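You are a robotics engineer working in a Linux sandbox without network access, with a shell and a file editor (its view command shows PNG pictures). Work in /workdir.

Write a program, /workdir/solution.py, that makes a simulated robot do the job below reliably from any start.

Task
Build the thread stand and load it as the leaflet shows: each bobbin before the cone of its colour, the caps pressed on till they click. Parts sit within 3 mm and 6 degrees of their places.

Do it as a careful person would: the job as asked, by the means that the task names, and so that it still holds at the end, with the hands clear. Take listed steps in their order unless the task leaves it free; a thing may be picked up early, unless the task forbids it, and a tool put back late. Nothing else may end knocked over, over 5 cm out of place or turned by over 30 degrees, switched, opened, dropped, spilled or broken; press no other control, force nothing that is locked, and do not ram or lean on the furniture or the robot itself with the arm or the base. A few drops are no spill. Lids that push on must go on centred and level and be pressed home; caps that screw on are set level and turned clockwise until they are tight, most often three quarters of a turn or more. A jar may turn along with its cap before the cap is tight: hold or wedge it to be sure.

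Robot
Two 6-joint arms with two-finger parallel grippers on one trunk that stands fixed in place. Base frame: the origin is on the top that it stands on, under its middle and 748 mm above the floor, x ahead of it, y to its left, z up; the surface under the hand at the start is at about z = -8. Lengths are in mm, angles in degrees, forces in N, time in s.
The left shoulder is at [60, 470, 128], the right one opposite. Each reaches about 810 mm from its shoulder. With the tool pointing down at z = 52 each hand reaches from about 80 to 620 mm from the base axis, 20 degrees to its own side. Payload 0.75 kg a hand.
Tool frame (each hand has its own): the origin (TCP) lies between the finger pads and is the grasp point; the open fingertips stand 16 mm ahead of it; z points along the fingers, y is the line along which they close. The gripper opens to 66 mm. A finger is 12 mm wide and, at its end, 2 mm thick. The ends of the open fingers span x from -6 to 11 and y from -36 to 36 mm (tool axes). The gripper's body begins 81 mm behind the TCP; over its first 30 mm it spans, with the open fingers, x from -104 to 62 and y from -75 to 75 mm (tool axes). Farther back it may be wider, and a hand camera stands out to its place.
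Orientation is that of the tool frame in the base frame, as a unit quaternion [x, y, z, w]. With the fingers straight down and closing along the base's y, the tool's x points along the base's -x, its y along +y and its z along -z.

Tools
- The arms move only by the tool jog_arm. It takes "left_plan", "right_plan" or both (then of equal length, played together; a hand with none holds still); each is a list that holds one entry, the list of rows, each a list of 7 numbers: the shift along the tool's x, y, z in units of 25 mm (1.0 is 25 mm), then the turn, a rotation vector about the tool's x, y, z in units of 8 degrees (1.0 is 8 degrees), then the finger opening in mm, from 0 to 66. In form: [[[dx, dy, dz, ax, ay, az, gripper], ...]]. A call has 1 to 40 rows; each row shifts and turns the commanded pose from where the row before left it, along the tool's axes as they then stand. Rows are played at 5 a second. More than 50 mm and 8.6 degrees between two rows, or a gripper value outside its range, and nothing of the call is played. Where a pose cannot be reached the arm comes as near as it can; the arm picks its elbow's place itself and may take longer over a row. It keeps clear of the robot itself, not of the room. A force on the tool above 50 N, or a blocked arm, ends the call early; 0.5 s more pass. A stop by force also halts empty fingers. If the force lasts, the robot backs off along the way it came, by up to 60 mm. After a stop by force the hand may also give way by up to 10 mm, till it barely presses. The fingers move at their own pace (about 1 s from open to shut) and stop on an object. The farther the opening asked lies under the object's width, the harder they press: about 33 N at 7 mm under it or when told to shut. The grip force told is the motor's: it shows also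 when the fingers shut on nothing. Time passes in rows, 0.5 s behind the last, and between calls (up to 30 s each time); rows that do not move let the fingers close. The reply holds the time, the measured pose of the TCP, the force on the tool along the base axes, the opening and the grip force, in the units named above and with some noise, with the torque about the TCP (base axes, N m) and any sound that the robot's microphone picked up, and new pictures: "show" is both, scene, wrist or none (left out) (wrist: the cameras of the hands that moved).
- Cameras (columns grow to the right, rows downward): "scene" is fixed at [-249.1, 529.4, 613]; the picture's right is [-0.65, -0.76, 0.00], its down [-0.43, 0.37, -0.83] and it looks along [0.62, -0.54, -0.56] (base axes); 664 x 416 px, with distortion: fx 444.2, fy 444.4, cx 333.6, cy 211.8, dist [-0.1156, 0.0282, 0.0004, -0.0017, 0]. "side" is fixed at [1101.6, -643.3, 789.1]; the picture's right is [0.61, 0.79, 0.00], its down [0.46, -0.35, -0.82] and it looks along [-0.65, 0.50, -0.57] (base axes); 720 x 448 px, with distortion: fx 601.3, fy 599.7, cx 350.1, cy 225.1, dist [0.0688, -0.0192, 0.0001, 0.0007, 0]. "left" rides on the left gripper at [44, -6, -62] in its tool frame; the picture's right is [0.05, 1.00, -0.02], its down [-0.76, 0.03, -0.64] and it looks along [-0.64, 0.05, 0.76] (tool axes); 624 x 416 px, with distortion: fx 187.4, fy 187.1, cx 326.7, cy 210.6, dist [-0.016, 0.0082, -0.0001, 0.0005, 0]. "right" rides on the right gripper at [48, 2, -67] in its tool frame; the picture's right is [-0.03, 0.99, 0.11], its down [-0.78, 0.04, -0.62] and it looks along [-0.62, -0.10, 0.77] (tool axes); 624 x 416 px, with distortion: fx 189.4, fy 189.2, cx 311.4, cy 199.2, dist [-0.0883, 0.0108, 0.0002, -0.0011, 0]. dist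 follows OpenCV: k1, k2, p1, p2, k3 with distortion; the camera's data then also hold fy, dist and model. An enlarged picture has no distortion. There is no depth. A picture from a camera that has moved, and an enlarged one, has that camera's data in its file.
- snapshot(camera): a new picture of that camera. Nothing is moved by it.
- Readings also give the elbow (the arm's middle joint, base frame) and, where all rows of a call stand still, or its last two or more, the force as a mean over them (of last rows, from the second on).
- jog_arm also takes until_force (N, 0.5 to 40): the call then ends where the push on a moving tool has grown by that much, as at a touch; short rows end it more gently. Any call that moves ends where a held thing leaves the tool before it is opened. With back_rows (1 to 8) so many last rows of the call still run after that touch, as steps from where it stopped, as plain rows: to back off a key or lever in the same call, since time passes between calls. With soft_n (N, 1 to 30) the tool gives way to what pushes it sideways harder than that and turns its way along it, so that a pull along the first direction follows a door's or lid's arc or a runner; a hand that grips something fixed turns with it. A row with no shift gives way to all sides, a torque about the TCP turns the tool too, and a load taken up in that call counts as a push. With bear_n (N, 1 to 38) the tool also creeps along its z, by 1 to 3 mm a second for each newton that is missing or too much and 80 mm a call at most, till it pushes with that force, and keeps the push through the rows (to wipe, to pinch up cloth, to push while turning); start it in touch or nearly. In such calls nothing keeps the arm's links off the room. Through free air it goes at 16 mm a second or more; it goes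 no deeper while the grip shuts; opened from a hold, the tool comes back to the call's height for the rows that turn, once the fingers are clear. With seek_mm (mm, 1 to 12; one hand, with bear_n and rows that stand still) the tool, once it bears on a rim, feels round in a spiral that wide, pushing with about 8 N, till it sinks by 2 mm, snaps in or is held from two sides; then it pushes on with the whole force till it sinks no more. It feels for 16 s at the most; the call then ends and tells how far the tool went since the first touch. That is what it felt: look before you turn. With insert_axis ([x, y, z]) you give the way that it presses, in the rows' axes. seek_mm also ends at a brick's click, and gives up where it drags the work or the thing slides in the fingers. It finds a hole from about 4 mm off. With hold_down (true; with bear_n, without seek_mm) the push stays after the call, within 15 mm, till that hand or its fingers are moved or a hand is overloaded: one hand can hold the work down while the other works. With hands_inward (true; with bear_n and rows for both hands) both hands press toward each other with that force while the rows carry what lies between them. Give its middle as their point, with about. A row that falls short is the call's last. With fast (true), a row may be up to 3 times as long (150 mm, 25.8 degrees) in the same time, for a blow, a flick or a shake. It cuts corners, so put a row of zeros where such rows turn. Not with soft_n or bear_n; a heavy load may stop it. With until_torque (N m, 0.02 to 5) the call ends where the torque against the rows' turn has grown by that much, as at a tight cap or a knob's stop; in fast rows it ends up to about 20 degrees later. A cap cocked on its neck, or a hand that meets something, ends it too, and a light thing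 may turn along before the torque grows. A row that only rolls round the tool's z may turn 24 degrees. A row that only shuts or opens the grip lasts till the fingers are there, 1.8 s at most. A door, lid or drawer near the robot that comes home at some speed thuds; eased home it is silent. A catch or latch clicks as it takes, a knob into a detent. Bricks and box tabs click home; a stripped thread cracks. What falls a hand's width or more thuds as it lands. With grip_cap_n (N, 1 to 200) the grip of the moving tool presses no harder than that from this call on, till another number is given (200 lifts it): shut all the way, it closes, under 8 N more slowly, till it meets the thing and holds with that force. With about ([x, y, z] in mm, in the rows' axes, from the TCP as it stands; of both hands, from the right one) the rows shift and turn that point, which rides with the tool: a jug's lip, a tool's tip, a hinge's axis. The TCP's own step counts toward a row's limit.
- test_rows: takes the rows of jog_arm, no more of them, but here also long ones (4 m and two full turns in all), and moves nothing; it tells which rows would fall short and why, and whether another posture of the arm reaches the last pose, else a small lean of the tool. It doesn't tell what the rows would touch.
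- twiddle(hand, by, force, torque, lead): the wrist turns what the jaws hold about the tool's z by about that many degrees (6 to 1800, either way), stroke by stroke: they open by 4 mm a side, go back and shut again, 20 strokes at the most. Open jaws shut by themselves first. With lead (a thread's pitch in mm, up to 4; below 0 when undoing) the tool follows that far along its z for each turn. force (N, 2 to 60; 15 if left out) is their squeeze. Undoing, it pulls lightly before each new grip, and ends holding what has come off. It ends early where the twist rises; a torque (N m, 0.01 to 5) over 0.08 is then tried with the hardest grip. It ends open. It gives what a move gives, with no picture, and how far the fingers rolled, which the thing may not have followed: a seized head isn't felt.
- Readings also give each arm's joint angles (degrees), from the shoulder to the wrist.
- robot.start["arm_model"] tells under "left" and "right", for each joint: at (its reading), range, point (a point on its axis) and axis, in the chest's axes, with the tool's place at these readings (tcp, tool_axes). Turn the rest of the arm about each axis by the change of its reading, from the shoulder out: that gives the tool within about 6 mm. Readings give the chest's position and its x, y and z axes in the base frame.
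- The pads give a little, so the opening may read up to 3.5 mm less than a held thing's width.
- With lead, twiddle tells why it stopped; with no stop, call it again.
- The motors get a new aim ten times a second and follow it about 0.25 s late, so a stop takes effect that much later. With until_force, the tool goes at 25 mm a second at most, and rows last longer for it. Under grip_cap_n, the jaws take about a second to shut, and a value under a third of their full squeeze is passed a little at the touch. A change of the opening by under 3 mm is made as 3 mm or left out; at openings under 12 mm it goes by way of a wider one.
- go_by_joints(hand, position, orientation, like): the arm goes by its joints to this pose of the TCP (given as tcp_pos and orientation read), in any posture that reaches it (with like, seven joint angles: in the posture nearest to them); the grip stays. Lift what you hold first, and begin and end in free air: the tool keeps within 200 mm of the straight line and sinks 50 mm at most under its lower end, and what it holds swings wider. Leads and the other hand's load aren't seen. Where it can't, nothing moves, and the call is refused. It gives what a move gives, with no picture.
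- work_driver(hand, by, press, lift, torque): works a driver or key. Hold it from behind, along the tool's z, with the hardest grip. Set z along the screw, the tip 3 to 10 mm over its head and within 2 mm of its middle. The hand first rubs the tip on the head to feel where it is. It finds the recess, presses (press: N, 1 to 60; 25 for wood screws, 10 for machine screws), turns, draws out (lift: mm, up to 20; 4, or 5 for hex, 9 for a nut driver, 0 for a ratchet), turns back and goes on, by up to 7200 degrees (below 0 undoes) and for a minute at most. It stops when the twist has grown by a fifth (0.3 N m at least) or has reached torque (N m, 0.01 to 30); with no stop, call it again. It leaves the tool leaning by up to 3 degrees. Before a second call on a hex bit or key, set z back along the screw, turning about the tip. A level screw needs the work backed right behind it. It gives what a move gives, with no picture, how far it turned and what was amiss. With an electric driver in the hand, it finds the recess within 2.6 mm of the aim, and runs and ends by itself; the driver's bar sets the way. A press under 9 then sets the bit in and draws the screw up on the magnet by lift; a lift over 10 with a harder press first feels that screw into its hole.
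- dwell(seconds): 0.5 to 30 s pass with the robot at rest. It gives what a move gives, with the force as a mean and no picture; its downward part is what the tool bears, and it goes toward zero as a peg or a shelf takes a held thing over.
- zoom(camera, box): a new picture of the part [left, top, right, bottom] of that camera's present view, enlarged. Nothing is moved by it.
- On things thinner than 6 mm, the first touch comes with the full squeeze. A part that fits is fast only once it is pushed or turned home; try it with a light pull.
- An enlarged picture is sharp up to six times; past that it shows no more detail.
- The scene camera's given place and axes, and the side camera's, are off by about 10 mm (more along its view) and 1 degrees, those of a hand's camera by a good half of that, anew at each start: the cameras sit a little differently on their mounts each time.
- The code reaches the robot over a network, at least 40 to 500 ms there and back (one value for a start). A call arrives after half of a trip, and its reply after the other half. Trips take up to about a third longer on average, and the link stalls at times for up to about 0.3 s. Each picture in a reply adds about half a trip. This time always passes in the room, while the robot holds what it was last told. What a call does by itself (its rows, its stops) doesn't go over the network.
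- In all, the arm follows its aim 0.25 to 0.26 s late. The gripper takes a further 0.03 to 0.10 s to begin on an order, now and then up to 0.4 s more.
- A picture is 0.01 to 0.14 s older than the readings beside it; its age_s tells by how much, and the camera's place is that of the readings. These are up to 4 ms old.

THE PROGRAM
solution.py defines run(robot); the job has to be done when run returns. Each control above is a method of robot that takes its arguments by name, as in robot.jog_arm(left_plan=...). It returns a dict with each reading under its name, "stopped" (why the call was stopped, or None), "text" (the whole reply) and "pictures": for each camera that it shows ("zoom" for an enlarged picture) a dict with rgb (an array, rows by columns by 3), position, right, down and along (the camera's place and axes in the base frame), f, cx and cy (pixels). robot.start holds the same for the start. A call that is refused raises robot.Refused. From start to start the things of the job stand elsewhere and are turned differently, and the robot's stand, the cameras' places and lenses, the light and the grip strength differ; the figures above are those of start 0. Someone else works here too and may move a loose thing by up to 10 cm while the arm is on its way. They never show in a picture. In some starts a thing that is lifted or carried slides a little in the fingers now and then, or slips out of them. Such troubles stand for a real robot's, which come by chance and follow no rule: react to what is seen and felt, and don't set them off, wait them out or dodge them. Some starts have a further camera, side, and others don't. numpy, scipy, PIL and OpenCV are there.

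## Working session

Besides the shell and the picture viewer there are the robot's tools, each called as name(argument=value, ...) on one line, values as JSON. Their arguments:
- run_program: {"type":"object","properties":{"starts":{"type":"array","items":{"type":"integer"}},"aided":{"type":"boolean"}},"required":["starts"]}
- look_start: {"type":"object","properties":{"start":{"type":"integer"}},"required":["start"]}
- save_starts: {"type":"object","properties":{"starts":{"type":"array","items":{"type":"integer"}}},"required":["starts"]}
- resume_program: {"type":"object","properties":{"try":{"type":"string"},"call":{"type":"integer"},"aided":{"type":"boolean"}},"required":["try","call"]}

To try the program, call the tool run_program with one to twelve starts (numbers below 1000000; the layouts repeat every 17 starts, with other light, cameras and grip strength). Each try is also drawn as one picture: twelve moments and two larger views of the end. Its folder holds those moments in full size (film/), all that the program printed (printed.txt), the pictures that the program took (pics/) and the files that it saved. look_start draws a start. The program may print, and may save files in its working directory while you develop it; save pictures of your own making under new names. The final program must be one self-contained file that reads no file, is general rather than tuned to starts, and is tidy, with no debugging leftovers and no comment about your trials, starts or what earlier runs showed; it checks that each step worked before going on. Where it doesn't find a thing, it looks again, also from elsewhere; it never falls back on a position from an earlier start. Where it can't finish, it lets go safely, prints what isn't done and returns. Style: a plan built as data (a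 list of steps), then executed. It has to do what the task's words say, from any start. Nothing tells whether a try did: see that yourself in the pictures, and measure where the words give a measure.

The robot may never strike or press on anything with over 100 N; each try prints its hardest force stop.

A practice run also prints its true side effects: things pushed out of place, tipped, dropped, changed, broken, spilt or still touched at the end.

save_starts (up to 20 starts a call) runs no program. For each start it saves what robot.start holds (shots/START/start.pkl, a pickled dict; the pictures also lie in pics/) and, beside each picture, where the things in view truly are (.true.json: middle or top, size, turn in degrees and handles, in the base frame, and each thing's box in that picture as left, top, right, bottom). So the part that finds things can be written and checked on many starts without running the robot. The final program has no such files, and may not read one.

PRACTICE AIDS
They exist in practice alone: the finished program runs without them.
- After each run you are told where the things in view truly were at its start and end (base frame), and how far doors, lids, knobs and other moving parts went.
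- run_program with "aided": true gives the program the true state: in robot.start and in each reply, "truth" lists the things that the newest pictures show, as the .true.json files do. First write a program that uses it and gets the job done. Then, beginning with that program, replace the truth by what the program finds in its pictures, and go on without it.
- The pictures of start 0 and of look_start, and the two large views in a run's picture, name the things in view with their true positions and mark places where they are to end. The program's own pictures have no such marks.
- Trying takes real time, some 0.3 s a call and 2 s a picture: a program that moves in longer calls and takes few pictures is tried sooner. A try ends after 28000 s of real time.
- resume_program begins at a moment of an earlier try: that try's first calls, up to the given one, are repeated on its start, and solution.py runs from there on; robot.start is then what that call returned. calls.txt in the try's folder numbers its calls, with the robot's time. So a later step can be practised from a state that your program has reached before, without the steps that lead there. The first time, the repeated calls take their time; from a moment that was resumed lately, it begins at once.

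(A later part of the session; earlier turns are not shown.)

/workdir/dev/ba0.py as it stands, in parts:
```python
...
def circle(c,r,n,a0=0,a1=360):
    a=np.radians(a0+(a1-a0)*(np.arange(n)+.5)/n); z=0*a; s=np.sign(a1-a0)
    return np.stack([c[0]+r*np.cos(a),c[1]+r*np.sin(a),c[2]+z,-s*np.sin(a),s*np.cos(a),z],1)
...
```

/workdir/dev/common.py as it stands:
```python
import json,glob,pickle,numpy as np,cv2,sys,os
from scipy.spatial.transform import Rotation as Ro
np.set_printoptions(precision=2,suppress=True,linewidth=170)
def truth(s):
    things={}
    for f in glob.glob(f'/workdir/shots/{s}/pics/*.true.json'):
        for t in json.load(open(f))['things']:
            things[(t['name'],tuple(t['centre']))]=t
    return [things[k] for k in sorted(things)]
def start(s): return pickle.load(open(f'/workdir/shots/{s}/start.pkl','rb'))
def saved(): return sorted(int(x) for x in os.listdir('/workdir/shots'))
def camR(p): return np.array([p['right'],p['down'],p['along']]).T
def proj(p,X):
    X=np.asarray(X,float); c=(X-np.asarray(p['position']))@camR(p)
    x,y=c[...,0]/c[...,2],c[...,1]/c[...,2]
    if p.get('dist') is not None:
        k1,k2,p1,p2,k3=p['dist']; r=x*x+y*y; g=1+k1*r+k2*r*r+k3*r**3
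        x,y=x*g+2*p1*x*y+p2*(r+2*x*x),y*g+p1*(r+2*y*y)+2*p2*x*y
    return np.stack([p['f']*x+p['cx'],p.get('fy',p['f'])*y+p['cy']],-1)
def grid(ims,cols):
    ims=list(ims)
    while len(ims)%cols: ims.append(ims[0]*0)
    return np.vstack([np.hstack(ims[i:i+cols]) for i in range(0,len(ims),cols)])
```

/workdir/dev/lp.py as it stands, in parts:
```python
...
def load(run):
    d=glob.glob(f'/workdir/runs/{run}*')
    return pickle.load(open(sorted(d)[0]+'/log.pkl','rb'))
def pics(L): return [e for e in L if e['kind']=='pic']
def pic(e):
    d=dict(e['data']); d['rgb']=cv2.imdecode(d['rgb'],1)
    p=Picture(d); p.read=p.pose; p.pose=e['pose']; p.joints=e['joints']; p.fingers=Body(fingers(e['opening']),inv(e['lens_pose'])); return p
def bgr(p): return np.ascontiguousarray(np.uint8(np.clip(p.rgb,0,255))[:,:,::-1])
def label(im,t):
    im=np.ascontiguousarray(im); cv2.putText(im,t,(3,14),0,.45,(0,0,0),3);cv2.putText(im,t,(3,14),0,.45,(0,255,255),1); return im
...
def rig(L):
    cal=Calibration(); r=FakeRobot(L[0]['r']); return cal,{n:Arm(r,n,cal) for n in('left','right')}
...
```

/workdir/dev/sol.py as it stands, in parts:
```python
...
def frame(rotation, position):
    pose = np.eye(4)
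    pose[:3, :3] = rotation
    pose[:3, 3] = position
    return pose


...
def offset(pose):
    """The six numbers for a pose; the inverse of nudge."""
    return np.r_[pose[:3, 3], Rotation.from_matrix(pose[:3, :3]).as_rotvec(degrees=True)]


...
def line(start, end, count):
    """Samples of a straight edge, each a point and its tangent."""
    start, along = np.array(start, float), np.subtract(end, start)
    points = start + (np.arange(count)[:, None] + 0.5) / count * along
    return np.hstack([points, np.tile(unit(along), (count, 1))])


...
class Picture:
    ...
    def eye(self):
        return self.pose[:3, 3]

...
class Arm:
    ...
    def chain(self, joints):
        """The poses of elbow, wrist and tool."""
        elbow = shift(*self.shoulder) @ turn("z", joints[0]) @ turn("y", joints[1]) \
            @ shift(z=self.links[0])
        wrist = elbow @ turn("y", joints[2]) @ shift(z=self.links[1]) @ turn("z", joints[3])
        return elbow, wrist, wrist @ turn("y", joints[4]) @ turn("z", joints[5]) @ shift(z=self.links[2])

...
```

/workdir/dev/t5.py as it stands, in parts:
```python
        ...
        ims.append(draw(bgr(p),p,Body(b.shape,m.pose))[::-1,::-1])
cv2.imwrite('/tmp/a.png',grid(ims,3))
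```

```bash
cd /workdir; cut -c1-150 runs/013_start102/o.txt
```

```text
[48 p20] pick red bobbin 0.16 0.85 73 [0.4 -0.3 0.5 0.5 -0.3 -0.1]
[50 p20]   at [-0.6 0.4 0.0 0.0 -0.1 -0.5]
[51 p20]   width 18.80 19.78
[52 p20]   grasp [19.6 -15.0] [70.8 55.4 48.2 -3.8 62.0 6.6]
[54 p21]   stand True [0.0 0.2 -0.0 0.0 0.0 -0.0]
[55 p22]   load 0.90 56 [4.6 -0.1 -4.2 0.0 -4.4 -0.0] [0.3 0.2 0.4 0.6 0.9 1.0]
[55 p22]   target 0.69 43 [-0.2 0.4 -0.1 -0.0 0.0 0.0] [0.1 0.5 0.7]
[65 p22]   peck [1.1 -0.8 13.5] [0.8 1.4 9.2] [-0.9 -4.3 7.4]
[75 p22]   peck [1.2 -1.0 15.7] [-1.1 1.3 9.1] [-3.3 -7.6 7.3]
[85 p22]   peck [0.2 0.3 17.1] [0.3 3.1 7.7] [0.8 2.2 3.8]
[95 p22]   peck [0.4 -0.2 17.3] [1.3 1.6 5.4] [0.8 1.8 2.8]
[97 p22]    press [0.5 0.2 2.3] [0.1 0.5 -0.1 0.0 0.3 -0.2]
[98 p22]   home [0.5 1.5 -3.3] [-2.7 -8.3 1.4]
[101 p23]   check 0.89 74 [-1.8 -1.3 -0.0 0.1 -0.1 -0.0]
[103 p24] pick yellow bobbin 0.00 0.88 74 [0.3 -0.1 0.2 0.3 0.5 0.4]
[108 p24]   at [-0.6 -0.3 -0.7 0.0 -0.2 -0.0]
[109 p24]   width 18.20 19.78
[110 p24]   grasp [18.6 -5.0] [67.3 49.7 57.6 -2.5 68.1 2.7]
[112 p25]   stand True [-0.7 -1.2 0.0 0.0 0.0 0.6]
[113 p26]   load 0.98 49 [1.9 -0.1 -1.9 0.0 -2.6 -0.0] [0.2 0.1 0.4 0.6 0.9 1.0]
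[113 p26]   target 0.80 41 [-0.3 -0.0 -0.5 0.0 0.1 0.0] [0.1 0.4 0.8]
[123 p26]   peck [0.4 0.2 17.2] [1.0 1.9 6.4] [1.0 2.6 2.4]
[125 p26]    press [2.3 4.8 2.7] [0.0 0.1 0.1 -0.0 -0.1 0.1]
[126 p26]   home [0.5 1.3 1.7] [0.6 2.1 0.9]
[129 p27]   check 0.90 76 [-0.5 0.1 0.4 0.4 -0.7 0.0]
[131 p28] pick green bobbin 4.07 0.92 91 [-0.1 -1.5 2.8 -0.3 0.3 0.4]
[135 p28]   at [0.1 0.9 1.0 -0.1 0.1 0.1]
[136 p28]   width 18.60 19.78
[137 p28]   grasp [18.2 5.0] [63.5 45.1 66.0 -2.7 74.4 -1.7]
[139 p29]   stand True [-0.5 -0.3 0.0 0.0 0.0 0.2]
[140 p30]   load 0.97 59 [2.1 0.2 -1.6 0.8 -2.1 0.0] [0.3 0.1 0.4 0.6 0.8 1.0]
[140 p30]   target 0.77 42 [-0.2 0.4 -0.2 0.1 0.1 -0.0] [0.3 0.2 0.8]
[148 p30]   peck [0.0 0.2 16.3] [-0.5 0.1 11.0] [-1.0 -1.8 16.5]
[158 p30]   peck [-0.3 0.1 16.8] [0.3 0.4 4.6] [0.6 1.7 2.2]
[160 p30]    press [-1.5 -3.0 5.3] [0.0 0.1 0.3 -0.0 -0.4 -0.1]
[161 p30]   home [0.3 0.0 -1.1] [0.2 -1.4 3.0]
[164 p31]   check 0.90 97 [-1.1 -0.3 1.0 0.6 -0.4 0.0]
[166 p32] pick blue bobbin 0.09 0.86 73 [0.3 0.3 1.4 0.8 -0.3 -0.7]
[170 p32]   at [0.4 0.5 -1.2 0.2 -0.1 -0.2]
[171 p32]   width 18.80 19.78
[172 p32]   grasp [19.6 -15.0] [58.7 24.2 101.8 -4.0 39.7 6.3]
[174 p33]   stand True [-0.6 -0.9 0.1 0.0 0.0 0.1]
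[175 p34]   load 0.92 50 [1.8 -0.0 -1.4 -0.1 -3.0 -0.0] [0.2 0.1 0.4 0.6 0.8 1.0]
[175 p34]   target 0.94 43 [-0.1 0.4 -0.1 -0.0 0.0 0.0] [0.2 0.5 0.7]
[178 p34]   peck [0.1 -0.0 15.8] [0.3 -0.2 2.6] [1.1 1.2 2.9]
[180 p34]    press [1.6 2.9 4.8] [-0.1 0.0 0.1 0.2 -0.1 -0.0]
[181 p34]   home [-0.2 -0.8 0.3] [-0.2 0.5 3.0]
[184 p35]   check 0.89 73 [-1.1 -0.5 0.9 0.3 -0.3 -0.0]
[187 p36] pick grey pin 0.51 0.91 104 [0.8 0.2 -1.1 0.1 0.1 0.0]
[192 p36]   at [1.3 0.6 0.8 0.1 0.3 -0.0]
[193 p36]   width 10.40 11.58
[194 p36]   grasp [80.3 -25.0] [-64.3 58.3 35.7 -2.0 60.9 1.9]
[196 p37]   stand True [0.2 -0.4 0.1 0.0 0.0 -0.2]
[197 p38]   load 0.95 64 [4.0 -0.3 1.6 -0.5 -1.0 0.1] [0.6 0.2 0.3 0.5 0.8 0.9]
[197 p38]   target 1.00 36 [0.2 -0.0 0.6 -0.4 -0.3 0.2] [0.1 0.1 0.2]
[207 p38]   peck [-0.8 -0.4 14.3] [2.1 -5.0 12.4] [1.2 -3.9 12.2]
[217 p38]   peck [0.6 -0.9 16.9] [-0.3 -1.7 3.5] [1.3 -1.9 1.4]
[219 p38]    press [3.6 -7.7 15.3] [0.0 0.1 0.0 -0.1 0.6 -0.0]
[220 p38]   home [-1.9 1.4 0.2] [-1.2 1.2 4.2]
[223 p39]   check 0.87 103 [0.1 -0.3 0.7 0.5 -0.2 0.0]
[225 p40] pick grey pin 0.01 0.91 93 [0.5 -0.1 -1.2 0.2 0.0 0.1]
[227 p40]   at [-1.0 0.5 -1.2 0.1 -0.2 -0.1]
[228 p40]   width 10.30 11.58
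[229 p40]   grasp [80.0 -15.0] [-61.9 49.8 48.8 -2.4 66.1 4.7]
[231 p41]   stand True [-0.5 -0.4 -0.0 0.0 0.0 0.1]
[232 p42]   load 0.99 64 [0.1 -0.1 -0.3 -0.2 0.1 -0.0] [0.7 0.1 0.3 0.3 0.8 1.0]
[232 p42]   target 1.00 33 [0.2 0.1 0.9 -0.1 -0.4 0.2] [0.1 0.1 0.2]
[237 p42]   peck [0.1 0.1 17.4] [0.2 -0.8 2.6] [-0.1 -0.3 1.6]
[239 p42]    press [1.5 -3.2 14.8] [-0.1 0.1 0.1 0.2 0.1 -0.0]
[240 p42]   home [-0.4 0.2 -0.4] [1.8 -2.3 4.4]
[243 p43]   check 0.90 97 [0.7 0.2 0.9 0.2 -0.3 -0.0]
[245 p44] pick grey pin 0.01 0.87 82 [0.7 -0.3 0.1 -0.1 0.0 -0.0]
[250 p44]   at [1.3 -2.5 1.0 0.7 0.3 -0.5]
[251 p44]   width 10.40 11.58
[252 p44]   grasp [79.6 -5.0] [-59.7 43.5 58.9 -0.7 72.4 -5.7]
[254 p45]   stand True [-0.2 0.0 0.0 0.0 0.0 0.1]
[255 p46]   load 0.99 61 [1.3 -0.2 1.2 -0.2 -0.4 0.0] [0.9 0.2 0.4 0.2 1.0 1.0]
[255 p46]   target 1.00 26 [0.2 0.4 1.2 0.0 -0.1 -0.1] [0.1 0.2 0.4]
[265 p46]   peck [-1.2 0.8 14.9] [0.5 -0.6 4.6] [0.9 -0.7 2.1]
[267 p46]    press [1.0 -4.7 13.8] [0.0 0.0 0.1 -0.1 -0.1 0.2]
[268 p46]   home [-1.0 -0.3 -0.7] [0.0 -0.5 5.9]
[271 p47]   check 0.89 83 [0.0 0.1 0.8 0.2 -0.2 -0.0]
[273 p48] pick grey pin 0.01 0.87 85 [0.1 -0.3 0.3 -0.0 0.3 0.0]
[276 p48]   at [0.1 -1.0 0.3 -0.1 -0.0 -0.1]
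[277 p48]   width 10.40 11.58
[278 p48]   grasp [79.6 -5.0] [-56.2 31.7 78.4 -1.1 64.7 -2.1]
[280 p49]   stand True [0.0 -0.2 0.0 0.0 0.0 0.0]
[281 p50]   load 1.00 61 [-0.4 1.0 0.8 0.6 0.4 0.0] [0.9 0.2 0.3 0.2 1.0 1.0]
[281 p50]   target 1.00 32 [0.2 0.2 0.8 0.0 -0.2 -0.2] [0.1 0.1 0.3]
[288 p50]   peck [-0.1 0.0 17.2] [5.0 -4.7 13.2] [1.0 -0.8 14.1]
[295 p50]   peck [0.1 0.2 16.2] [0.9 -0.5 3.7] [0.4 -1.4 2.5]
[297 p50]    press [1.8 -3.7 14.8] [-0.2 0.3 -0.1 0.2 0.2 -0.1]
[298 p50]   home [-0.5 0.2 -0.5] [-0.3 0.2 6.7]
[301 p51]   check 0.91 85 [0.1 0.6 0.8 0.2 -0.2 -0.0]
[304 p52] pick red cone 0.38 0.89 134 [0.3 -0.5 0.1 -0.4 0.1 0.0]
[308 p52]   at [-0.6 0.6 0.5 -0.2 0.0 -0.0]
[309 p52]   width 35.30 34.74
[310 p52]   grasp [45.5 -25.0] [66.3 51.1 52.5 -2.1 51.9 0.6]
[312 p53]   stand True [-0.1 -0.1 -0.0 0.0 0.0 0.0]
[313 p54]   load 0.96 50 [2.0 -0.1 3.8 -0.3 -2.7 -0.0] [0.4 0.1 0.4 0.4 1.0 0.9]
[313 p54]   target 1.00 59 [-0.5 0.7 0.4 -0.1 0.1 0.0] [0.1 0.5 0.5]
[323 p54]   peck [0.7 0.1 79.0] [-1.1 1.2 63.6] [3.4 7.8 0.3]
[325 p54]    press [2.4 6.9 10.3] [0.0 -0.1 0.3 -0.2 -0.3 0.7]
[326 p54]   home [1.9 0.4 1.5] [1.2 4.7 8.2]
[329 p55]   check 0.87 128 [0.6 -0.3 -0.6 -0.8 0.6 0.0]
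[331 p56] pick yellow cone 0.00 0.92 157 [0.8 -0.6 0.2 -0.3 0.2 0.0]
[333 p56]   at [-0.4 -0.9 -0.1 0.0 -0.2 0.3]
[334 p56]   width 35.30 34.74
[335 p56]   grasp [45.3 -15.0] [62.4 45.4 60.4 -1.1 59.7 -3.6]
[337 p57]   stand True [-0.3 -0.1 -0.0 0.0 0.0 -0.1]
[338 p58]   load 0.99 56 [0.6 0.1 2.4 0.0 -1.5 0.0] [0.4 0.1 0.3 0.3 0.8 1.0]
[338 p58]   target 0.98 64 [-0.1 0.9 0.0 -0.2 0.2 0.0] [0.3 0.2 0.5]
[348 p58]   peck [-0.2 -0.8 77.4] [0.8 0.1 65.5] [0.9 1.5 1.0]
[350 p58]    press [0.3 0.8 9.5] [-0.0 0.0 0.0 0.2 -0.0 0.1]
[351 p58]   home [-0.7 1.5 2.0] [0.1 0.1 0.6]
[354 p59]   check 0.86 121 [-1.0 1.7 -0.6 -0.6 0.4 0.0]
[356 p60] pick green cone 0.00 0.89 154 [0.6 0.4 1.0 0.8 -0.4 0.8]
[360 p60]   at [0.3 0.5 1.3 0.0 -0.0 0.0]
[361 p60]   width 35.90 34.74
[362 p60]   grasp [45.3 -15.0] [59.0 35.0 78.1 -3.8 52.4 6.1]
[364 p61]   stand True [0.1 0.1 -0.0 0.0 0.0 0.0]
[365 p62]   load 0.97 56 [-2.7 0.1 4.7 0.2 3.0 -0.0] [0.4 0.1 0.3 0.3 0.8 1.0]
[365 p62]   target 0.97 67 [0.3 1.0 0.5 -0.1 0.1 0.0] [0.1 0.3 0.5]
[375 p62]   peck [0.4 -0.0 81.1] [-0.5 1.0 65.6] [-0.1 -2.2 -0.4]
[377 p62]    press [-0.2 1.2 4.9] [-0.1 0.1 0.0 0.2 0.0 -0.2]
[378 p62]   home [0.9 -1.1 0.4] [-2.9 -3.4 1.4]
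[381 p63]   check 0.89 123 [1.1 0.1 -0.7 -0.6 0.6 0.0]
[383 p64] pick blue cone 0.00 0.91 153 [0.4 0.1 1.0 0.3 -0.0 0.1]
[388 p64]   at [-1.1 0.8 -0.4 0.1 0.0 -0.3]
[389 p64]   width 33.80 34.74
[390 p64]   grasp [45.3 -15.0] [53.0 26.4 91.8 -1.8 47.4 -0.9]
[392 p65]   stand True [-0.0 -0.1 0.0 0.0 0.0 -0.0]
[393 p66]   load 1.00 56 [-0.6 0.2 2.6 0.7 -1.5 0.0] [0.4 0.1 0.3 0.3 0.8 1.0]
[393 p66]   target 0.96 66 [-0.1 0.7 0.6 -0.2 0.1 -0.0] [0.1 0.4 0.5]
[403 p66]   peck [-0.3 -0.6 80.5] [-0.7 -0.0 65.7] [0.2 0.9 2.0]
[405 p66]    press [1.9 2.5 11.0] [-0.0 -0.0 0.1 0.0 -0.1 -0.2]
[406 p66]   home [2.2 0.5 1.8] [-0.5 0.4 6.9]
[409 p67]   check 0.87 124 [1.1 0.4 -0.4 -0.6 0.5 -0.0]
[413 p68] pick grey cap 1.18 0.89 95 [0.2 0.1 0.7 -0.7 -0.7 -0.1]
[415 p68]   at [-0.1 -0.9 0.2 0.3 -0.0 0.1]
[416 p68]   width 24.10 25.09
[417 p68]   grasp [20.0 -35.0] [-64.3 49.3 51.2 -2.5 44.2 2.4]
[420 p69]   stand True [0.6 0.7 0.0 0.0 0.0 -0.0]
[421 p70]   load 0.93 92 [-0.8 0.0 1.0 -0.2 -0.4 -0.0] [0.1 0.1 0.2 0.6 0.3 0.8]
[421 p70]   target 0.93 21 [0.6 -0.0 0.4 -0.0 -0.0 0.0] [0.5 0.5 0.4]
[428 p70]   peck [0.2 -0.2 15.4] [-0.2 -1.0 3.1] [-0.2 -0.5 0.9]
[430 p70]    !! ['heard: snap']
[430 p70]    press [4.6 -10.3 39.3] [-0.0 -0.1 0.3 0.1 2.9 -0.1]
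[431 p70]   home [-4.7 9.0 -4.5] [-2.5 4.5 1.7]
[434 p71]   check 0.89 96 [0.1 0.6 1.9 0.1 -0.3 -0.0]
[436 p72] pick grey cap 0.17 0.89 94 [0.4 0.4 0.7 -0.3 0.3 0.0]
[438 p72]   at [-0.8 0.1 -0.3 -0.1 0.0 -0.2]
[439 p72]   width 24.10 25.09
[440 p72]   grasp [19.6 -15.0] [-61.9 48.9 46.5 -2.3 69.4 4.4]
[442 p73]   stand True [-0.2 0.2 0.0 0.0 0.0 0.0]
[443 p74]   load 0.94 84 [-0.7 0.1 -0.2 -0.1 0.0 -0.0] [0.1 0.0 0.2 0.4 0.4 1.0]
[443 p74]   target 0.89 22 [-0.0 -1.0 0.8 -0.0 -0.0 -0.0] [0.5 0.4 0.6]
[450 p74]   peck [-0.1 -0.2 16.4] [0.4 -4.1 12.2] [1.9 -2.8 13.7]
[453 p74]   peck [-0.3 0.0 17.6] [-1.3 -1.8 2.8] [0.0 -0.8 2.4]
[455 p74]    !! ['heard: snap']
[455 p74]    press [3.7 -5.9 30.9] [-0.1 0.2 0.9 0.4 1.2 -0.6]
[456 p74]   home [-3.3 5.6 -6.6] [1.6 -4.4 8.2]
[459 p75]   check 0.90 90 [0.1 0.1 2.4 0.1 -0.1 0.0]
[461 p76] pick grey cap 0.09 0.86 78 [0.8 0.3 -0.1 0.4 0.3 0.0]
[464 p76]   at [-0.6 -0.0 0.2 0.0 -0.2 -0.3]
[465 p76]   width 24.10 25.09
[466 p76]   grasp [18.6 -5.0] [-59.7 42.4 56.8 -0.7 75.5 -5.7]
[468 p77]   stand True [-0.3 -0.4 -0.0 0.0 0.0 0.0]
[469 p78]   load 0.93 86 [-0.9 0.1 0.3 0.1 0.2 -0.0] [0.1 0.0 0.1 0.4 0.4 1.0]
[469 p78]   target 1.00 19 [-0.5 -0.3 0.3 0.0 -0.0 -0.0] [0.1 0.5 0.7]
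[474 p78]   peck [-0.3 -0.2 16.1] [-0.2 -0.2 3.1] [0.9 -1.4 4.4]
[476 p78]    !! ['heard: snap']
[476 p78]    press [3.5 -6.9 29.4] [0.0 0.5 0.6 0.1 0.5 -0.1]
[477 p78]   home [-1.7 3.4 -4.7] [-0.5 -1.0 8.7]
[480 p79]   check 0.88 79 [0.0 -0.3 2.4 0.2 -0.1 0.0]
[482 p80] pick grey cap 0.05 0.87 75 [1.3 0.1 0.2 0.3 -0.3 0.0]
[484 p80]   at [-0.8 -0.4 -0.4 0.3 -0.2 -0.2]
[485 p80]   width 23.90 25.09
[486 p80]   grasp [18.2 5.0] [-56.0 37.3 65.4 -1.4 82.0 -1.9]
[488 p81]   stand True [0.2 0.1 0.0 0.0 0.0 0.0]
[489 p82]   load 0.98 72 [-0.1 0.2 0.5 0.2 0.0 -0.0] [0.1 0.0 0.2 0.4 0.4 1.0]
[489 p82]   target 0.95 19 [0.3 -0.5 0.5 0.0 -0.0 -0.0] [0.1 0.4 0.7]
[494 p82]   peck [0.0 0.4 15.4] [-0.0 -0.9 2.9] [1.3 -0.7 2.2]
[496 p82]    !! ['heard: snap']
[496 p82]    press [-1.5 0.2 28.8] [-0.1 0.4 0.6 0.2 -0.8 -0.2]
[497 p82]   home [-0.2 0.2 -3.4] [-0.3 -0.9 9.1]
[500 p83]   check 0.89 73 [0.6 -0.3 2.4 0.1 -0.2 -0.0]
[502 p84] pick steel mast 0.18 0.73 96 [0.0 0.3 2.9 0.3 -0.3 -0.0]
[504 p84]   at [-0.1 0.4 -0.1 0.1 -0.2 -0.3]
[505 p84]   width 12.20 13.51
[506 p84]   grasp [64.7 -25.0] [-57.4 38.0 63.2 0.6 53.6 -4.1]
[508 p85]   stand True [0.1 -0.1 0.0 0.0 0.0 -0.1]
[509 p86]   load 0.92 48 [1.1 0.1 0.7 0.1 -1.2 -0.0] [0.5 0.2 0.6 0.5 0.6 0.9]
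[509 p86]   target 0.93 71 [-0.4 0.6 1.3 -0.1 -0.2 0.0] [0.1 0.3 0.4]
[519 p86]   peck [0.7 1.5 22.0] [-0.4 -0.5 8.6] [1.2 -1.1 1.4]
[521 p86]    press [1.9 -3.3 15.8] [-0.1 0.1 -0.1 0.2 0.3 0.3]
[522 p86]   home [0.0 0.6 -0.1] [-1.2 2.8 3.2]
[525 p87]   check 0.75 98 [0.2 0.1 0.8 0.1 -0.3 0.0]
[528 p88] pick teal bar 0.67 0.95 150 [0.5 0.9 1.2 0.1 -3.8 -0.0]
[533 p88]   at [-2.5 5.6 -10.4 -1.5 -0.9 -0.4]
[534 p88]   width 0.00 17.37
[536 p88] TROUBLE Step(kind='bar', colour='teal', seat=(52.0, 0, 134.0), depth=14, push=8) the fingers missed it
[538 p88] end cpu 35 t 1254
```

View /workdir/runs/013_start102/film.png

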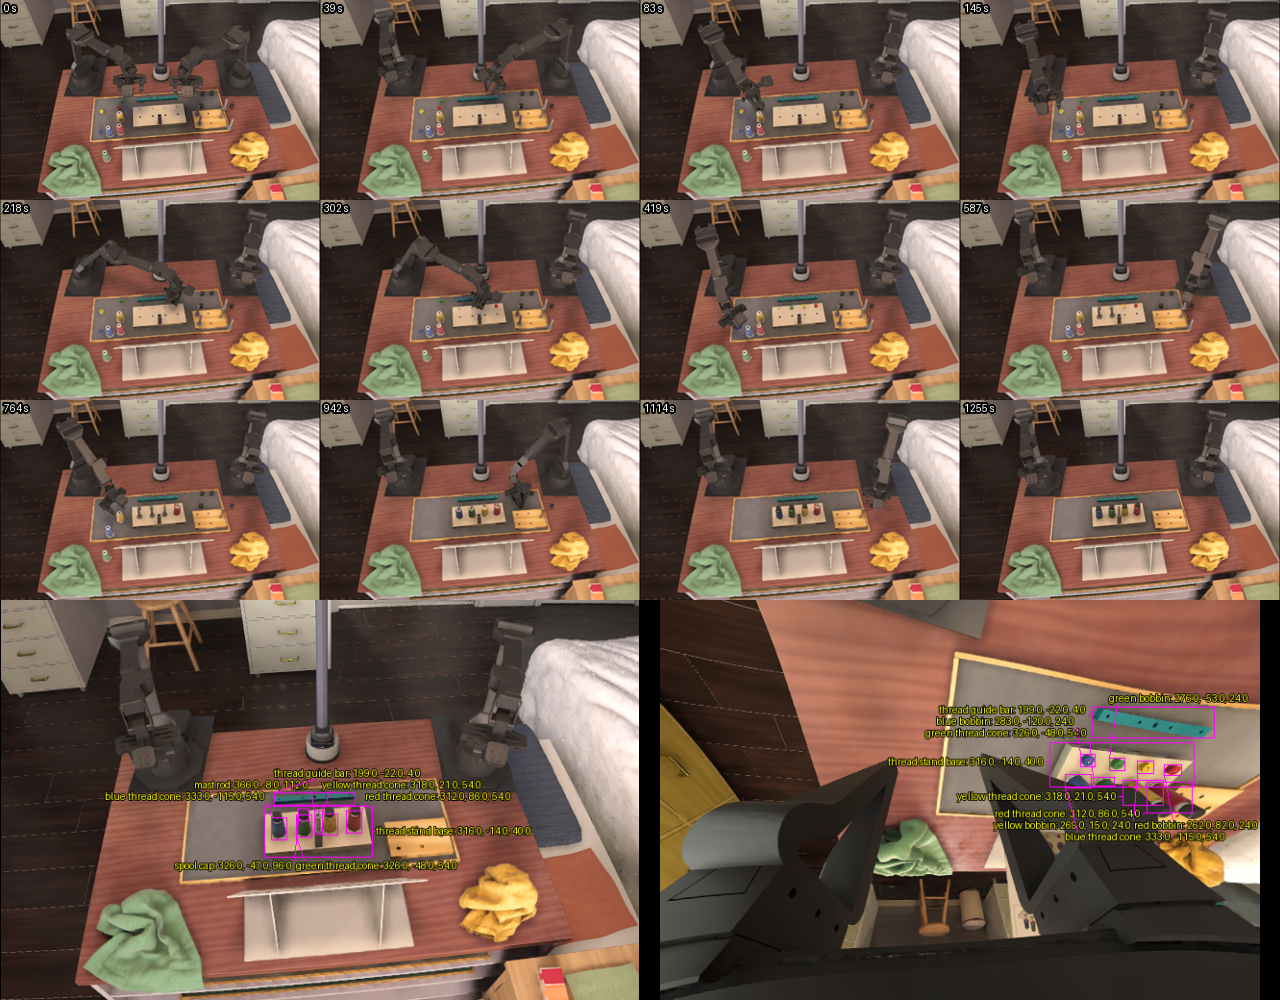

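```bash
cd /workdir && for s in 107 110; do echo == $s; grep -v -E "  at |  stand |grasp" runs/013_start$s/o.txt | sed -E 's/\] \[[^]]*\]$/]/; s/ +/ /g' | awk '/pick grey pin/{n++} n<=2 || /cap|mast|TROUBLE|!!|press/' | cut -c1-130 | head -78; done
```

```text
== 107
[48 p20] pick red bobbin 1.79 0.87 70 [1.2 -1.4 1.7 0.6 -0.6 -0.6]
[51 p20] width 18.40 19.40
[55 p22] load 0.98 53 [0.9 0.2 0.9 0.1 -2.7 0.0]
[55 p22] target 0.89 44 [-0.1 0.4 -0.4 0.0 0.0 0.0]
[65 p22] peck [-1.7 0.0 14.9] [-0.0 2.1 5.6]
[67 p22] press [1.1 3.8 1.4]
[68 p22] home [-0.7 0.1 0.7]
[71 p23] check 0.89 68 [-0.6 0.5 0.9 0.1 -0.1 0.0]
[73 p24] pick yellow bobbin 0.00 0.90 72 [1.1 -0.0 0.5 0.3 -0.5 -0.2]
[76 p24] width 17.30 19.40
[80 p26] load 0.97 43 [2.1 0.3 -2.0 -0.2 -3.6 0.1]
[80 p26] target 0.74 41 [-0.2 0.3 -0.4 -0.0 0.0 0.0]
[90 p26] peck [0.6 -0.3 16.8] [0.8 2.0 5.1]
[92 p26] press [0.0 0.4 1.9]
[93 p26] home [0.9 1.5 -1.0]
[96 p27] check 0.85 75 [-0.0 -0.0 0.9 0.8 -0.1 -0.0]
[98 p28] pick green bobbin 4.40 0.89 86 [0.7 -0.8 1.8 -0.4 0.4 0.9]
[102 p28] width 17.90 19.40
[106 p30] load 0.93 51 [2.8 0.3 -2.1 0.2 -3.1 0.1]
[106 p30] target 0.90 42 [-0.2 0.8 -0.6 0.2 0.0 0.0]
[109 p30] peck [-0.3 -0.2 16.9] [0.6 1.5 3.0]
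[111 p30] press [-0.9 -3.2 4.8]
[112 p30] home [0.9 1.2 -1.9]
[115 p31] check 0.91 86 [0.1 -0.1 1.2 0.7 -0.1 0.0]
[117 p32] pick blue bobbin 0.04 0.86 72 [1.9 0.8 0.4 0.6 -0.7 -0.6]
[123 p32] width 17.30 19.40
[127 p34] load 0.97 50 [-0.3 0.1 -3.0 0.4 -2.1 0.0]
[127 p34] target 0.93 42 [0.2 0.6 -0.8 0.1 -0.1 0.0]
[136 p34] peck [-0.3 0.3 16.4] [-0.8 -0.8 1.9]
[138 p34] press [2.4 4.5 11.6]
[139 p34] home [-0.8 -0.7 1.5]
[142 p35] check 0.89 74 [-0.2 0.1 1.3 0.3 -0.1 -0.0]
[145 p36] pick grey pin 0.60 0.87 109 [1.0 0.3 -1.6 0.4 0.3 0.1]
[148 p36] width 10.10 11.36
[152 p38] load 0.98 65 [0.9 0.7 0.7 0.2 -1.9 -0.0]
[152 p38] target 1.00 39 [0.1 -0.1 0.7 -0.3 -0.3 0.2]
[162 p38] peck [0.9 1.7 10.9] [1.1 -0.0 5.2]
[164 p38] press [3.7 -8.2 16.5]
[165 p38] home [-0.0 3.7 -0.5]
[168 p39] check 0.90 110 [0.5 -0.5 0.4 0.7 0.0 0.0]
[170 p40] pick grey pin 0.09 0.92 97 [0.3 -0.3 -1.6 0.2 0.2 0.1]
[173 p40] width 9.90 11.36
[177 p42] load 0.38 63 [2.9 0.7 -10.6 0.5 -1.2 0.0]
[177 p42] target 0.85 35 [0.2 0.2 0.9 -0.1 -0.3 0.1]
[187 p42] peck [-1.1 0.2 17.6] [-0.1 0.3 -0.8]
[189 p42] press [-0.8 1.4 8.5]
[190 p42] home [-6.6 8.6 -17.4]
[193 p43] check 0.39 75 [-2.0 -1.0 -3.0 0.0 0.0 0.0]
[213 p46] press [-0.1 -0.9 16.5]
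[237 p50] press [-3.1 3.8 13.4]
[266 p54] press [-1.2 -1.8 9.1]
[289 p58] press [1.8 3.4 6.7]
[310 p62] press [0.2 1.3 9.9]
[329 p66] press [0.5 0.7 0.9]
[336 p68] pick grey cap 1.17 0.81 95 [1.0 0.5 0.5 -0.2 0.2 0.0]
[361 p70] !! ['heard: snap']
[361 p70] press [1.3 -2.3 38.6]
[367 p72] pick grey cap 0.35 0.84 84 [1.0 0.2 -0.4 0.4 -0.3 -0.0]
[392 p74] press [-1.0 2.5 14.8]
[399 p76] pick grey cap 0.00 0.84 76 [0.5 0.8 -0.3 0.3 0.0 0.0]
[419 p78] press [1.4 -0.2 26.3]
[425 p80] pick grey cap 0.12 0.82 77 [0.5 -0.6 0.8 -0.8 -0.3 -0.1]
[445 p82] !! ['heard: snap']
[445 p82] press [5.2 -7.2 29.4]
[451 p84] pick steel mast 0.11 0.81 95 [2.0 -0.9 -0.6 -0.4 -1.1 -0.1]
[467 p86] press [1.7 -2.3 11.0]
[482 p88] TROUBLE Step(kind='bar', colour='teal', seat=(52.0, 0, 134.0), depth=14, push=8) the fingers missed it
== 110
[48 p20] pick red bobbin 0.33 0.90 73 [0.2 0.2 0.3 0.7 0.2 -0.5]
[51 p20] width 18.10 19.03
[56 p22] load 0.97 55 [-0.9 0.1 -0.9 -0.4 -1.4 0.0]
[56 p22] target 0.82 44 [-0.1 0.1 -0.2 -0.0 0.0 -0.0]
[66 p22] peck [-0.2 -0.8 12.1] [-0.7 0.2 2.5]
[68 p22] press [2.4 8.7 10.7]
[69 p22] home [-0.6 0.1 -0.2]
[72 p23] check 0.90 73 [-0.6 -0.8 0.3 0.3 -0.2 -0.0]
[74 p24] pick yellow bobbin 0.00 0.86 76 [0.3 -0.2 1.5 0.1 -0.2 -0.1]
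[77 p24] width 17.40 19.03
[81 p26] load 1.00 46 [2.9 -0.1 -2.2 -0.3 -2.8 -0.0]
[81 p26] target 0.85 42 [-0.2 0.3 -0.1 0.0 0.0 0.0]
[84 p26] peck [0.3 0.0 14.8] [0.9 1.9 0.6]
[86 p26] press [-0.3 1.1 5.9]
[87 p26] home [0.1 0.2 -1.9]
[90 p27] check 0.90 79 [-0.4 -1.4 -0.2 0.8 -0.5 -0.0]
[92 p28] pick green bobbin 0.06 0.91 87 [0.3 0.1 0.5 0.3 -0.7 -0.2]
[96 p28] width 16.90 19.03
[100 p30] load 0.97 55 [1.5 0.3 2.9 0.5 -3.3 0.0]
[100 p30] target 0.71 39 [-0.3 -0.3 -0.1 -0.1 0.0 0.0]
[105 p30] peck [-0.1 0.3 15.3] [0.1 0.5 3.5]
[107 p30] press [-0.1 -1.8 6.5]
[108 p30] home [0.1 0.7 0.8]
[111 p31] check 0.90 96 [0.3 -0.0 1.2 0.4 -0.3 -0.0]
[113 p32] pick blue bobbin 0.09 0.90 83 [0.4 0.3 0.2 -0.4 -0.1 0.2]
[119 p32] width 17.80 19.03
[123 p34] load 0.98 60 [0.6 -0.1 -1.2 -0.6 -3.1 -0.0]
[123 p34] target 0.71 41 [-0.1 0.3 -0.3 0.0 0.0 0.0]
[133 p34] peck [0.4 -0.0 16.4] [0.4 0.4 2.4]
[135 p34] press [0.0 1.1 8.2]
[136 p34] home [0.1 0.5 0.3]
[139 p35] check 0.91 96 [-0.5 -0.2 1.9 1.0 -0.5 -0.0]
[142 p36] pick grey pin 0.11 0.89 95 [0.5 -0.4 -1.2 0.1 -0.1 0.0]
[146 p36] width 9.90 11.14
[150 p38] load 1.00 60 [0.8 0.4 0.1 0.2 -0.1 0.0]
[150 p38] target 1.00 35 [0.3 0.3 1.2 -0.2 -0.1 -0.0]
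[160 p38] peck [-0.5 0.2 16.8] [-0.1 -0.3 -0.3]
[162 p38] press [3.0 -8.5 17.1]
[163 p38] home [-0.9 1.9 -0.2]
[166 p39] check 0.90 101 [-0.3 -0.0 0.5 0.3 -0.1 -0.0]
[168 p40] pick grey pin 0.01 0.88 93 [-0.8 -0.2 1.8 0.0 0.5 0.1]
[171 p40] width 9.90 11.14
[175 p42] load 0.57 65 [-12.8 0.4 -6.8 -0.2 10.4 0.1]
[175 p42] target 0.82 47 [0.3 0.2 1.0 0.1 -0.1 0.0]
[185 p42] peck [-1.5 4.7 3.4] [1.1 -0.8 -1.2]
[187 p42] press [1.5 -1.1 18.9]
[188 p42] home [-5.8 -1.5 -1.5]
[191 p43] check 0.34 89 [-3.8 -4.2 3.0 0.0 0.0 0.0]
[214 p46] press [0.9 0.7 15.5]
[242 p50] press [1.6 -2.2 14.5]
[268 p54] press [0.7 -0.1 7.6]
[290 p58] press [-0.1 -0.8 4.0]
[315 p62] press [-0.2 0.5 10.7]
[342 p66] press [-1.1 0.0 13.0]
[349 p68] pick grey cap 0.52 0.86 87 [0.4 -0.4 -0.2 -0.7 0.0 -0.1]
[413 p70] press [-1.1 1.8 4.5]
[419 p72] pick grey cap 0.05 0.82 80 [1.1 0.2 -0.2 -0.3 0.1 0.0]
[440 p74] press [-2.6 2.3 16.5]
[446 p76] pick grey cap 0.03 0.77 74 [0.7 0.2 0.8 -0.2 0.3 0.0]
[477 p78] !! ['heard: snap']
[477 p78] press [-0.5 2.2 29.4]
[483 p80] pick grey cap 0.05 0.84 72 [1.0 0.6 0.7 1.0 -0.3 0.2]
[497 p82] !! ['heard: snap']
[497 p82] press [-1.6 0.1 36.7]
[503 p84] pick steel mast 0.14 0.78 95 [1.1 0.2 -0.8 -0.2 -0.7 -0.2]
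[524 p86] press [2.7 -5.4 13.0]
[538 p88] !! ["right hand out of reach, approached as far as the arm can: row 1 (row 1: the arm can't take that pose from this pos
[539 p88] TROUBLE Step(kind='bar', colour='teal', seat=(52.0, 0, 134.0), depth=14, push=8) the fingers missed it
```

```bash
cd /workdir/dev && cat > v.py <<'EOF'
# v.py cols width run:no,no ... -> /tmp/a.png (logged pictures, upright, with fitted outlines)
from lp import *
cols,w=int(sys.argv[1]),int(sys.argv[2]); ims=[]
for arg in sys.argv[3:]:
    r,nos=arg.split(':'); r=r.replace('/','_start') ; E=pics(load(r))
    for n in nos.split(','):
        e=E[int(n)]; im=bgr(pic(e))
        if im.mean()<90: im=np.uint8(255*(im/255.)**.6)
        for f,c in zip(e['fits'],[(0,0,255),(0,255,0),(255,0,255),(255,255,0),(0,255,255)]):
            for u,v in f['px']: cv2.circle(im,(int(u*16),int(v*16)),18,c,-1,cv2.LINE_AA,4)
        im=cv2.resize(im[::-1,::-1],(w,w*2//3),interpolation=cv2.INTER_AREA)
        ims.append(label(im,f"{r[9:]} p{n} {e['tag']} "+' '.join('%.2f'%f['support'] for f in e['fits'])))
cv2.imwrite('/tmp/a.png',grid(ims,cols))
EOF
python3 v.py 4 440 013/107:40,41,42,43 013/110:40,41,42,43 013/102:21,22,53,54,69,70,85,86
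```

```text
(no output)
```

View /tmp/a.png

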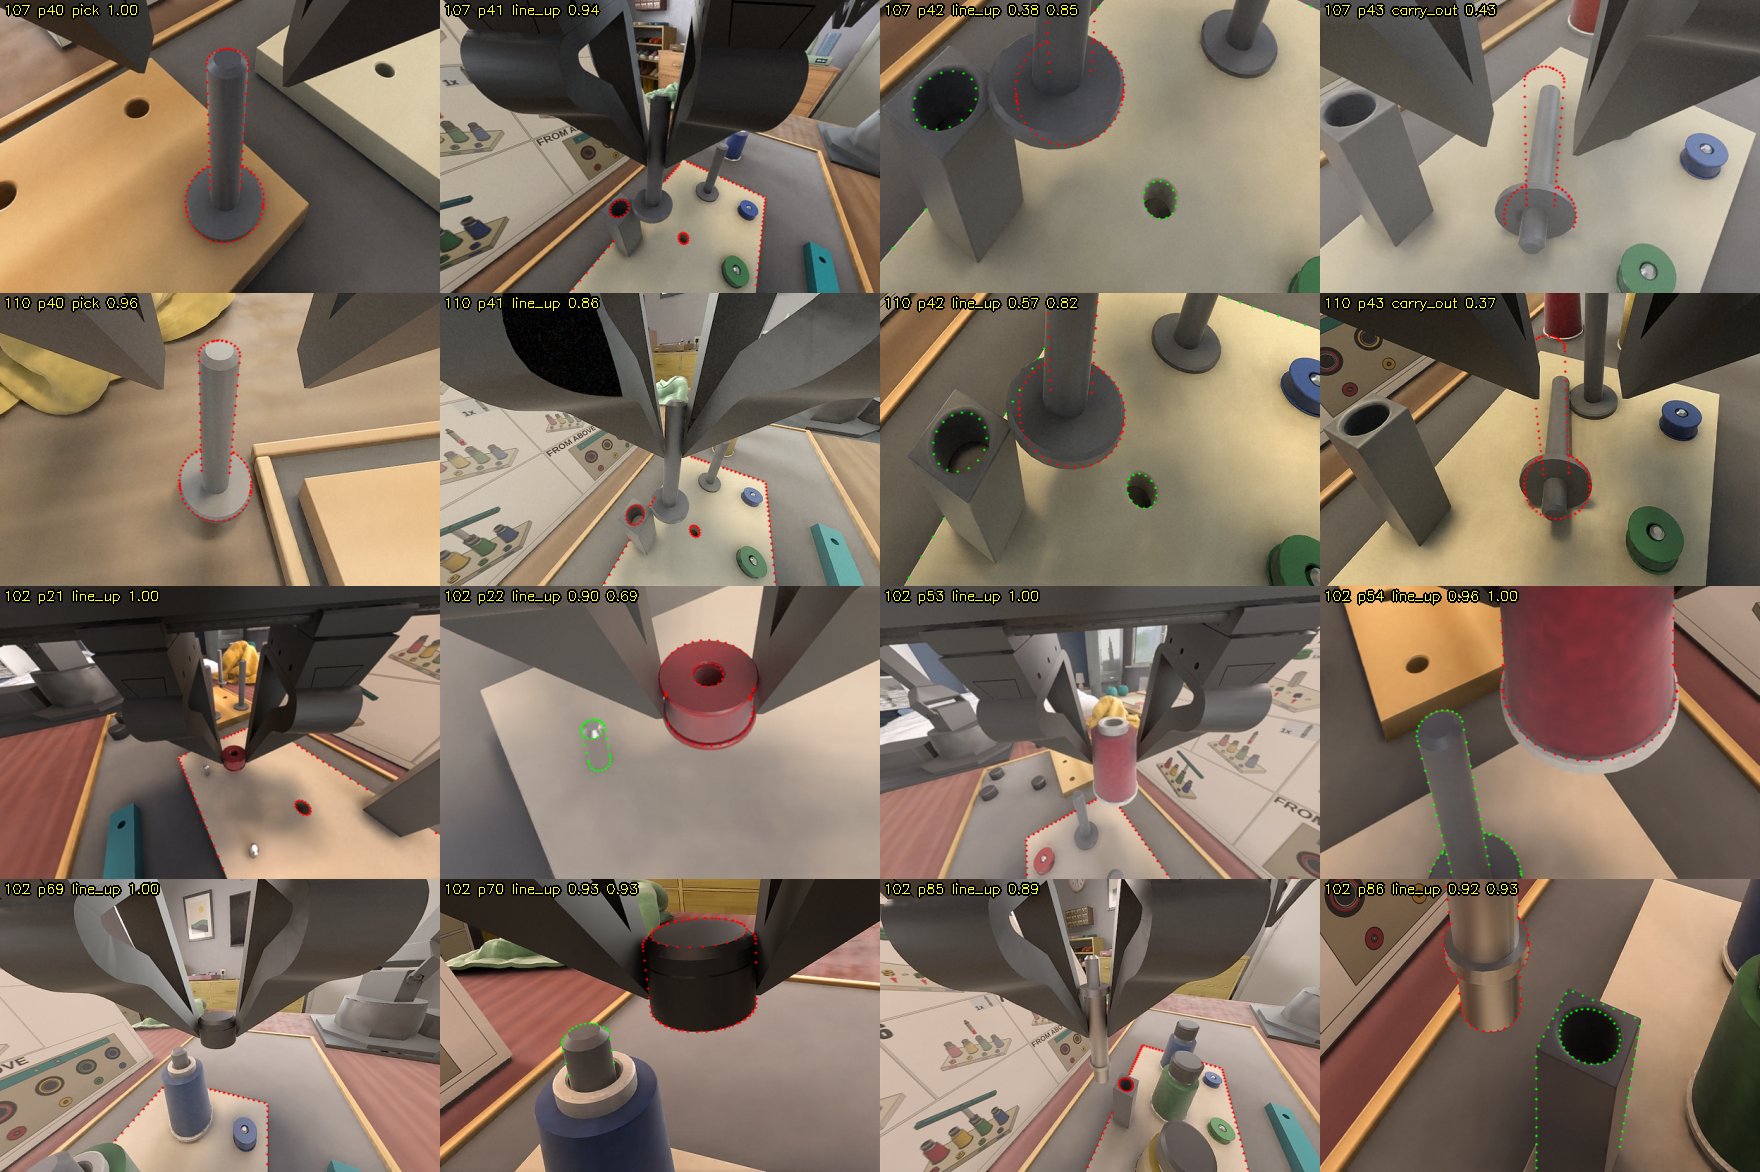

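```bash
cd /workdir/dev
cat > m1.py <<'EOF'
from lp import *
np.set_printoptions(precision=2,suppress=True,linewidth=190)
for r in ('013_start102','013_start107','013_start110'):
    L=load(r); cal,A=rig(L)
    for h in A:
        a=A[h]; M=[e for e in L if e['kind']=='move' and e['hand']==h]; D=[];T=[]
        for e in M:
            P=a.chain(e['joints'])[2]; J=[]
            for t in np.degrees(1e-4*np.eye(6)):
                Q=a.chain(e['joints']+t)[2]; J.append(np.r_[(Q[:3,3]-P[:3,3])/1e3,np.radians(offset(frame(Q[:3,:3]@P[:3,:3].T,0))[3:])]/1e-4)
            T.append(-np.array(J)@np.r_[e['force'],e['torque']]); D.append(np.radians(e['aim']-e['joints']))
        D=np.array(D);T=np.array(T); ok=np.abs(D).max(1)<.3; ok[-12:]=0
        o=[np.polyfit(D[ok,j],T[ok,j],1) for j in range(6)]
        print(r,h,'kp',np.array(o)[:,0],'off',np.degrees(np.array(o)[:,1]/np.array(o)[:,0]),'res',np.array([np.std(T[ok,j]-np.polyval(o[j],D[ok,j])) for j in range(6)]))
L=load('013_start107'); M=[e for e in L if e['kind']=='move' and 149<=e['call']<=165]
for p,e in zip(M,M[1:]): print(e['call'],e['rows'],'daim',e['aim']-p['aim'],'dq',e['joints']-p['joints'],'lag',e['aim']-e['joints'])
EOF
python3 m1.py
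```

```text
013_start102 left kp [  0.13 118.85 170.37   1.27  20.62  -0.09] off [14.4   0.38  0.16  0.64  0.75 -0.12] res [0.27 2.36 1.45 0.1  0.93 0.03]
013_start102 right kp [ 9.52 44.59 83.96  1.12  4.62  0.31] off [-0.33  0.62  0.   -0.99  1.28 -0.65] res [0.25 1.15 1.12 0.1  0.8  0.03]
013_start107 left kp [ 22.11 103.17 143.93   5.76   4.64   0.99] off [ 0.23  0.55 -0.17 -0.05  2.95 -0.12] res [0.29 2.36 1.47 0.17 0.95 0.03]
013_start107 right kp [21.53 53.24 94.9  -0.1   6.6  -0.37] off [-0.06  0.36  0.03 10.25  0.95  0.34] res [0.25 1.19 1.13 0.1  0.73 0.03]
013_start110 left kp [ 36.43 118.11 122.02   5.2   -0.76   1.77] off [ -0.04   0.61   0.24   0.2  -15.7   -0.23] res [0.28 1.98 1.35 0.16 0.77 0.05]
013_start110 right kp [ 16.49  62.43 120.51   0.35  -4.13   1.04] off [ 0.17  0.48 -0.02  1.3  -0.52  0.11] res [0.25 1.46 1.03 0.1  0.7  0.03]
150 39 daim [-33.27  36.29 -56.48  24.11  13.98 -41.25] dq [-33.43  35.25 -57.5   25.19  14.5  -42.11] lag [-0.1   0.06  0.72 -0.75 -0.52  0.72]
153 8 daim [ 3.2   2.69 -6.12 -2.28  5.24  3.57] dq [ 2.96  2.33 -4.77 -2.57  4.81  4.36] lag [ 0.14  0.42 -0.63 -0.46 -0.09 -0.07]
154 4 daim [ 0.18  0.3   1.81 -0.13 -1.83 -0.85] dq [ 0.09  0.78  0.17  0.09 -1.08 -1.21] lag [ 0.23 -0.06  1.02 -0.68 -0.83  0.29]
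155 3 daim [ 0.13 -0.41  0.3  -0.15 -0.26  0.67] dq [ 0.24 -0.02  0.59 -0.21 -0.58  0.5 ] lag [ 0.11 -0.45  0.72 -0.62 -0.52  0.46]
156 4 daim [-0.02 -0.22 -1.37 -0.02  0.78  0.2 ] dq [-0.01  0.07 -1.22  0.09  1.05 -0.06] lag [ 0.1  -0.75  0.57 -0.72 -0.79  0.72]
157 3 daim [-0.01 -0.26  1.31 -0.07 -0.69  0.23] dq [ 0.01 -0.14  0.72 -0.64 -0.64  0.86] lag [ 0.07 -0.87  1.15 -0.16 -0.84  0.1 ]
158 3 daim [-0.02 -0.18  0.24  1.24 -0.16 -0.61] dq [-0.03 -0.03  0.92  0.8  -0.83 -0.49] lag [ 0.07 -1.02  0.47  0.28 -0.17 -0.02]
159 3 daim [-0.01 -0.16 -0.94 -0.93  0.34  0.01] dq [ 0.03  0.2  -0.6  -0.27  0.65 -0.04] lag [ 0.04 -1.38  0.12 -0.38 -0.48  0.03]
160 3 daim [-0.02 -0.28  0.63 -0.01 -0.05  0.31] dq [ 0.02 -0.2   0.48 -0.08 -0.43  0.06] lag [-0.   -1.47  0.27 -0.31 -0.1   0.29]
161 3 daim [-0.22 -0.16 -0.58  0.76  0.21  0.  ] dq [-0.11 -0.02  0.    0.56  0.03  0.1 ] lag [-0.11 -1.61 -0.31 -0.1   0.08  0.19]
162 21 daim [ 0.18  1.93  2.15 -0.92 -2.47  0.25] dq [ 0.17  0.13  1.06 -0.81 -1.63  0.49] lag [-0.1   0.19  0.78 -0.21 -0.76 -0.06]
163 5 daim [-0.16  0.09  0.27  0.4  -0.36 -0.17] dq [-0.03  0.25  0.06  0.14 -0.26 -0.08] lag [-0.22  0.03  0.99  0.04 -0.86 -0.15]
164 12 daim [0.09 1.76 0.65 0.08 2.72 0.15] dq [-0.1   0.02  0.1   0.37  0.75  0.12] lag [-0.03  1.77  1.54 -0.25  1.11 -0.12]
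165 7 daim [-0.1  -1.67 -1.11  0.35 -1.16  0.12] dq [-0.07  0.04 -0.03  0.24  0.09 -0.01] lag [-0.06  0.05  0.47 -0.15 -0.14  0.01]
```

```bash
cd /workdir/dev && cat > m2.py <<'EOF'
from lp import *
def plot(x,y,c,t,xr,yr,w=300):
    im=np.full((w,w,3),255,np.uint8); f=lambda x,y:(int(w/2+x/xr*w/2),int(w/2-y/yr*w/2))
    for k in range(-4,5): cv2.line(im,f(k,-yr),f(k,yr),(120,)*3 if k==0 else (220,)*3); cv2.line(im,f(-xr,k*.5),f(xr,k*.5),(120,)*3 if k==0 else (220,)*3)
    for a,b,k in zip(x,y,c): cv2.circle(im,f(np.clip(a,-xr*.98,xr*.98),np.clip(b,-yr,yr)),2,k,-1)
    return label(im,t)
ims=[]
for r,h in (('013_start102','left'),('013_start102','right'),('013_start107','left'),('013_start110','right')):
    L=load(r); M=[e for e in L if e['kind']=='move' and e['hand']==h]
    R=[(e['aim']-p['joints'],e['aim']-e['joints'],(0,0,220) if e['joints'][1]>45 else (220,0,0)) for p,e in zip(M,M[1:]) if 'settle' in e['tags'] or 'travel' in e['tags']]
    for j in range(6): ims.append(plot([x[0][j] for x in R],[x[1][j] for x in R],[x[2] for x in R],f'{r[9:]} {h} j{j}',3,2))
cv2.imwrite('/tmp/a.png',grid(ims,6))
EOF
python3 m2.py
```

```text
(no output)
```

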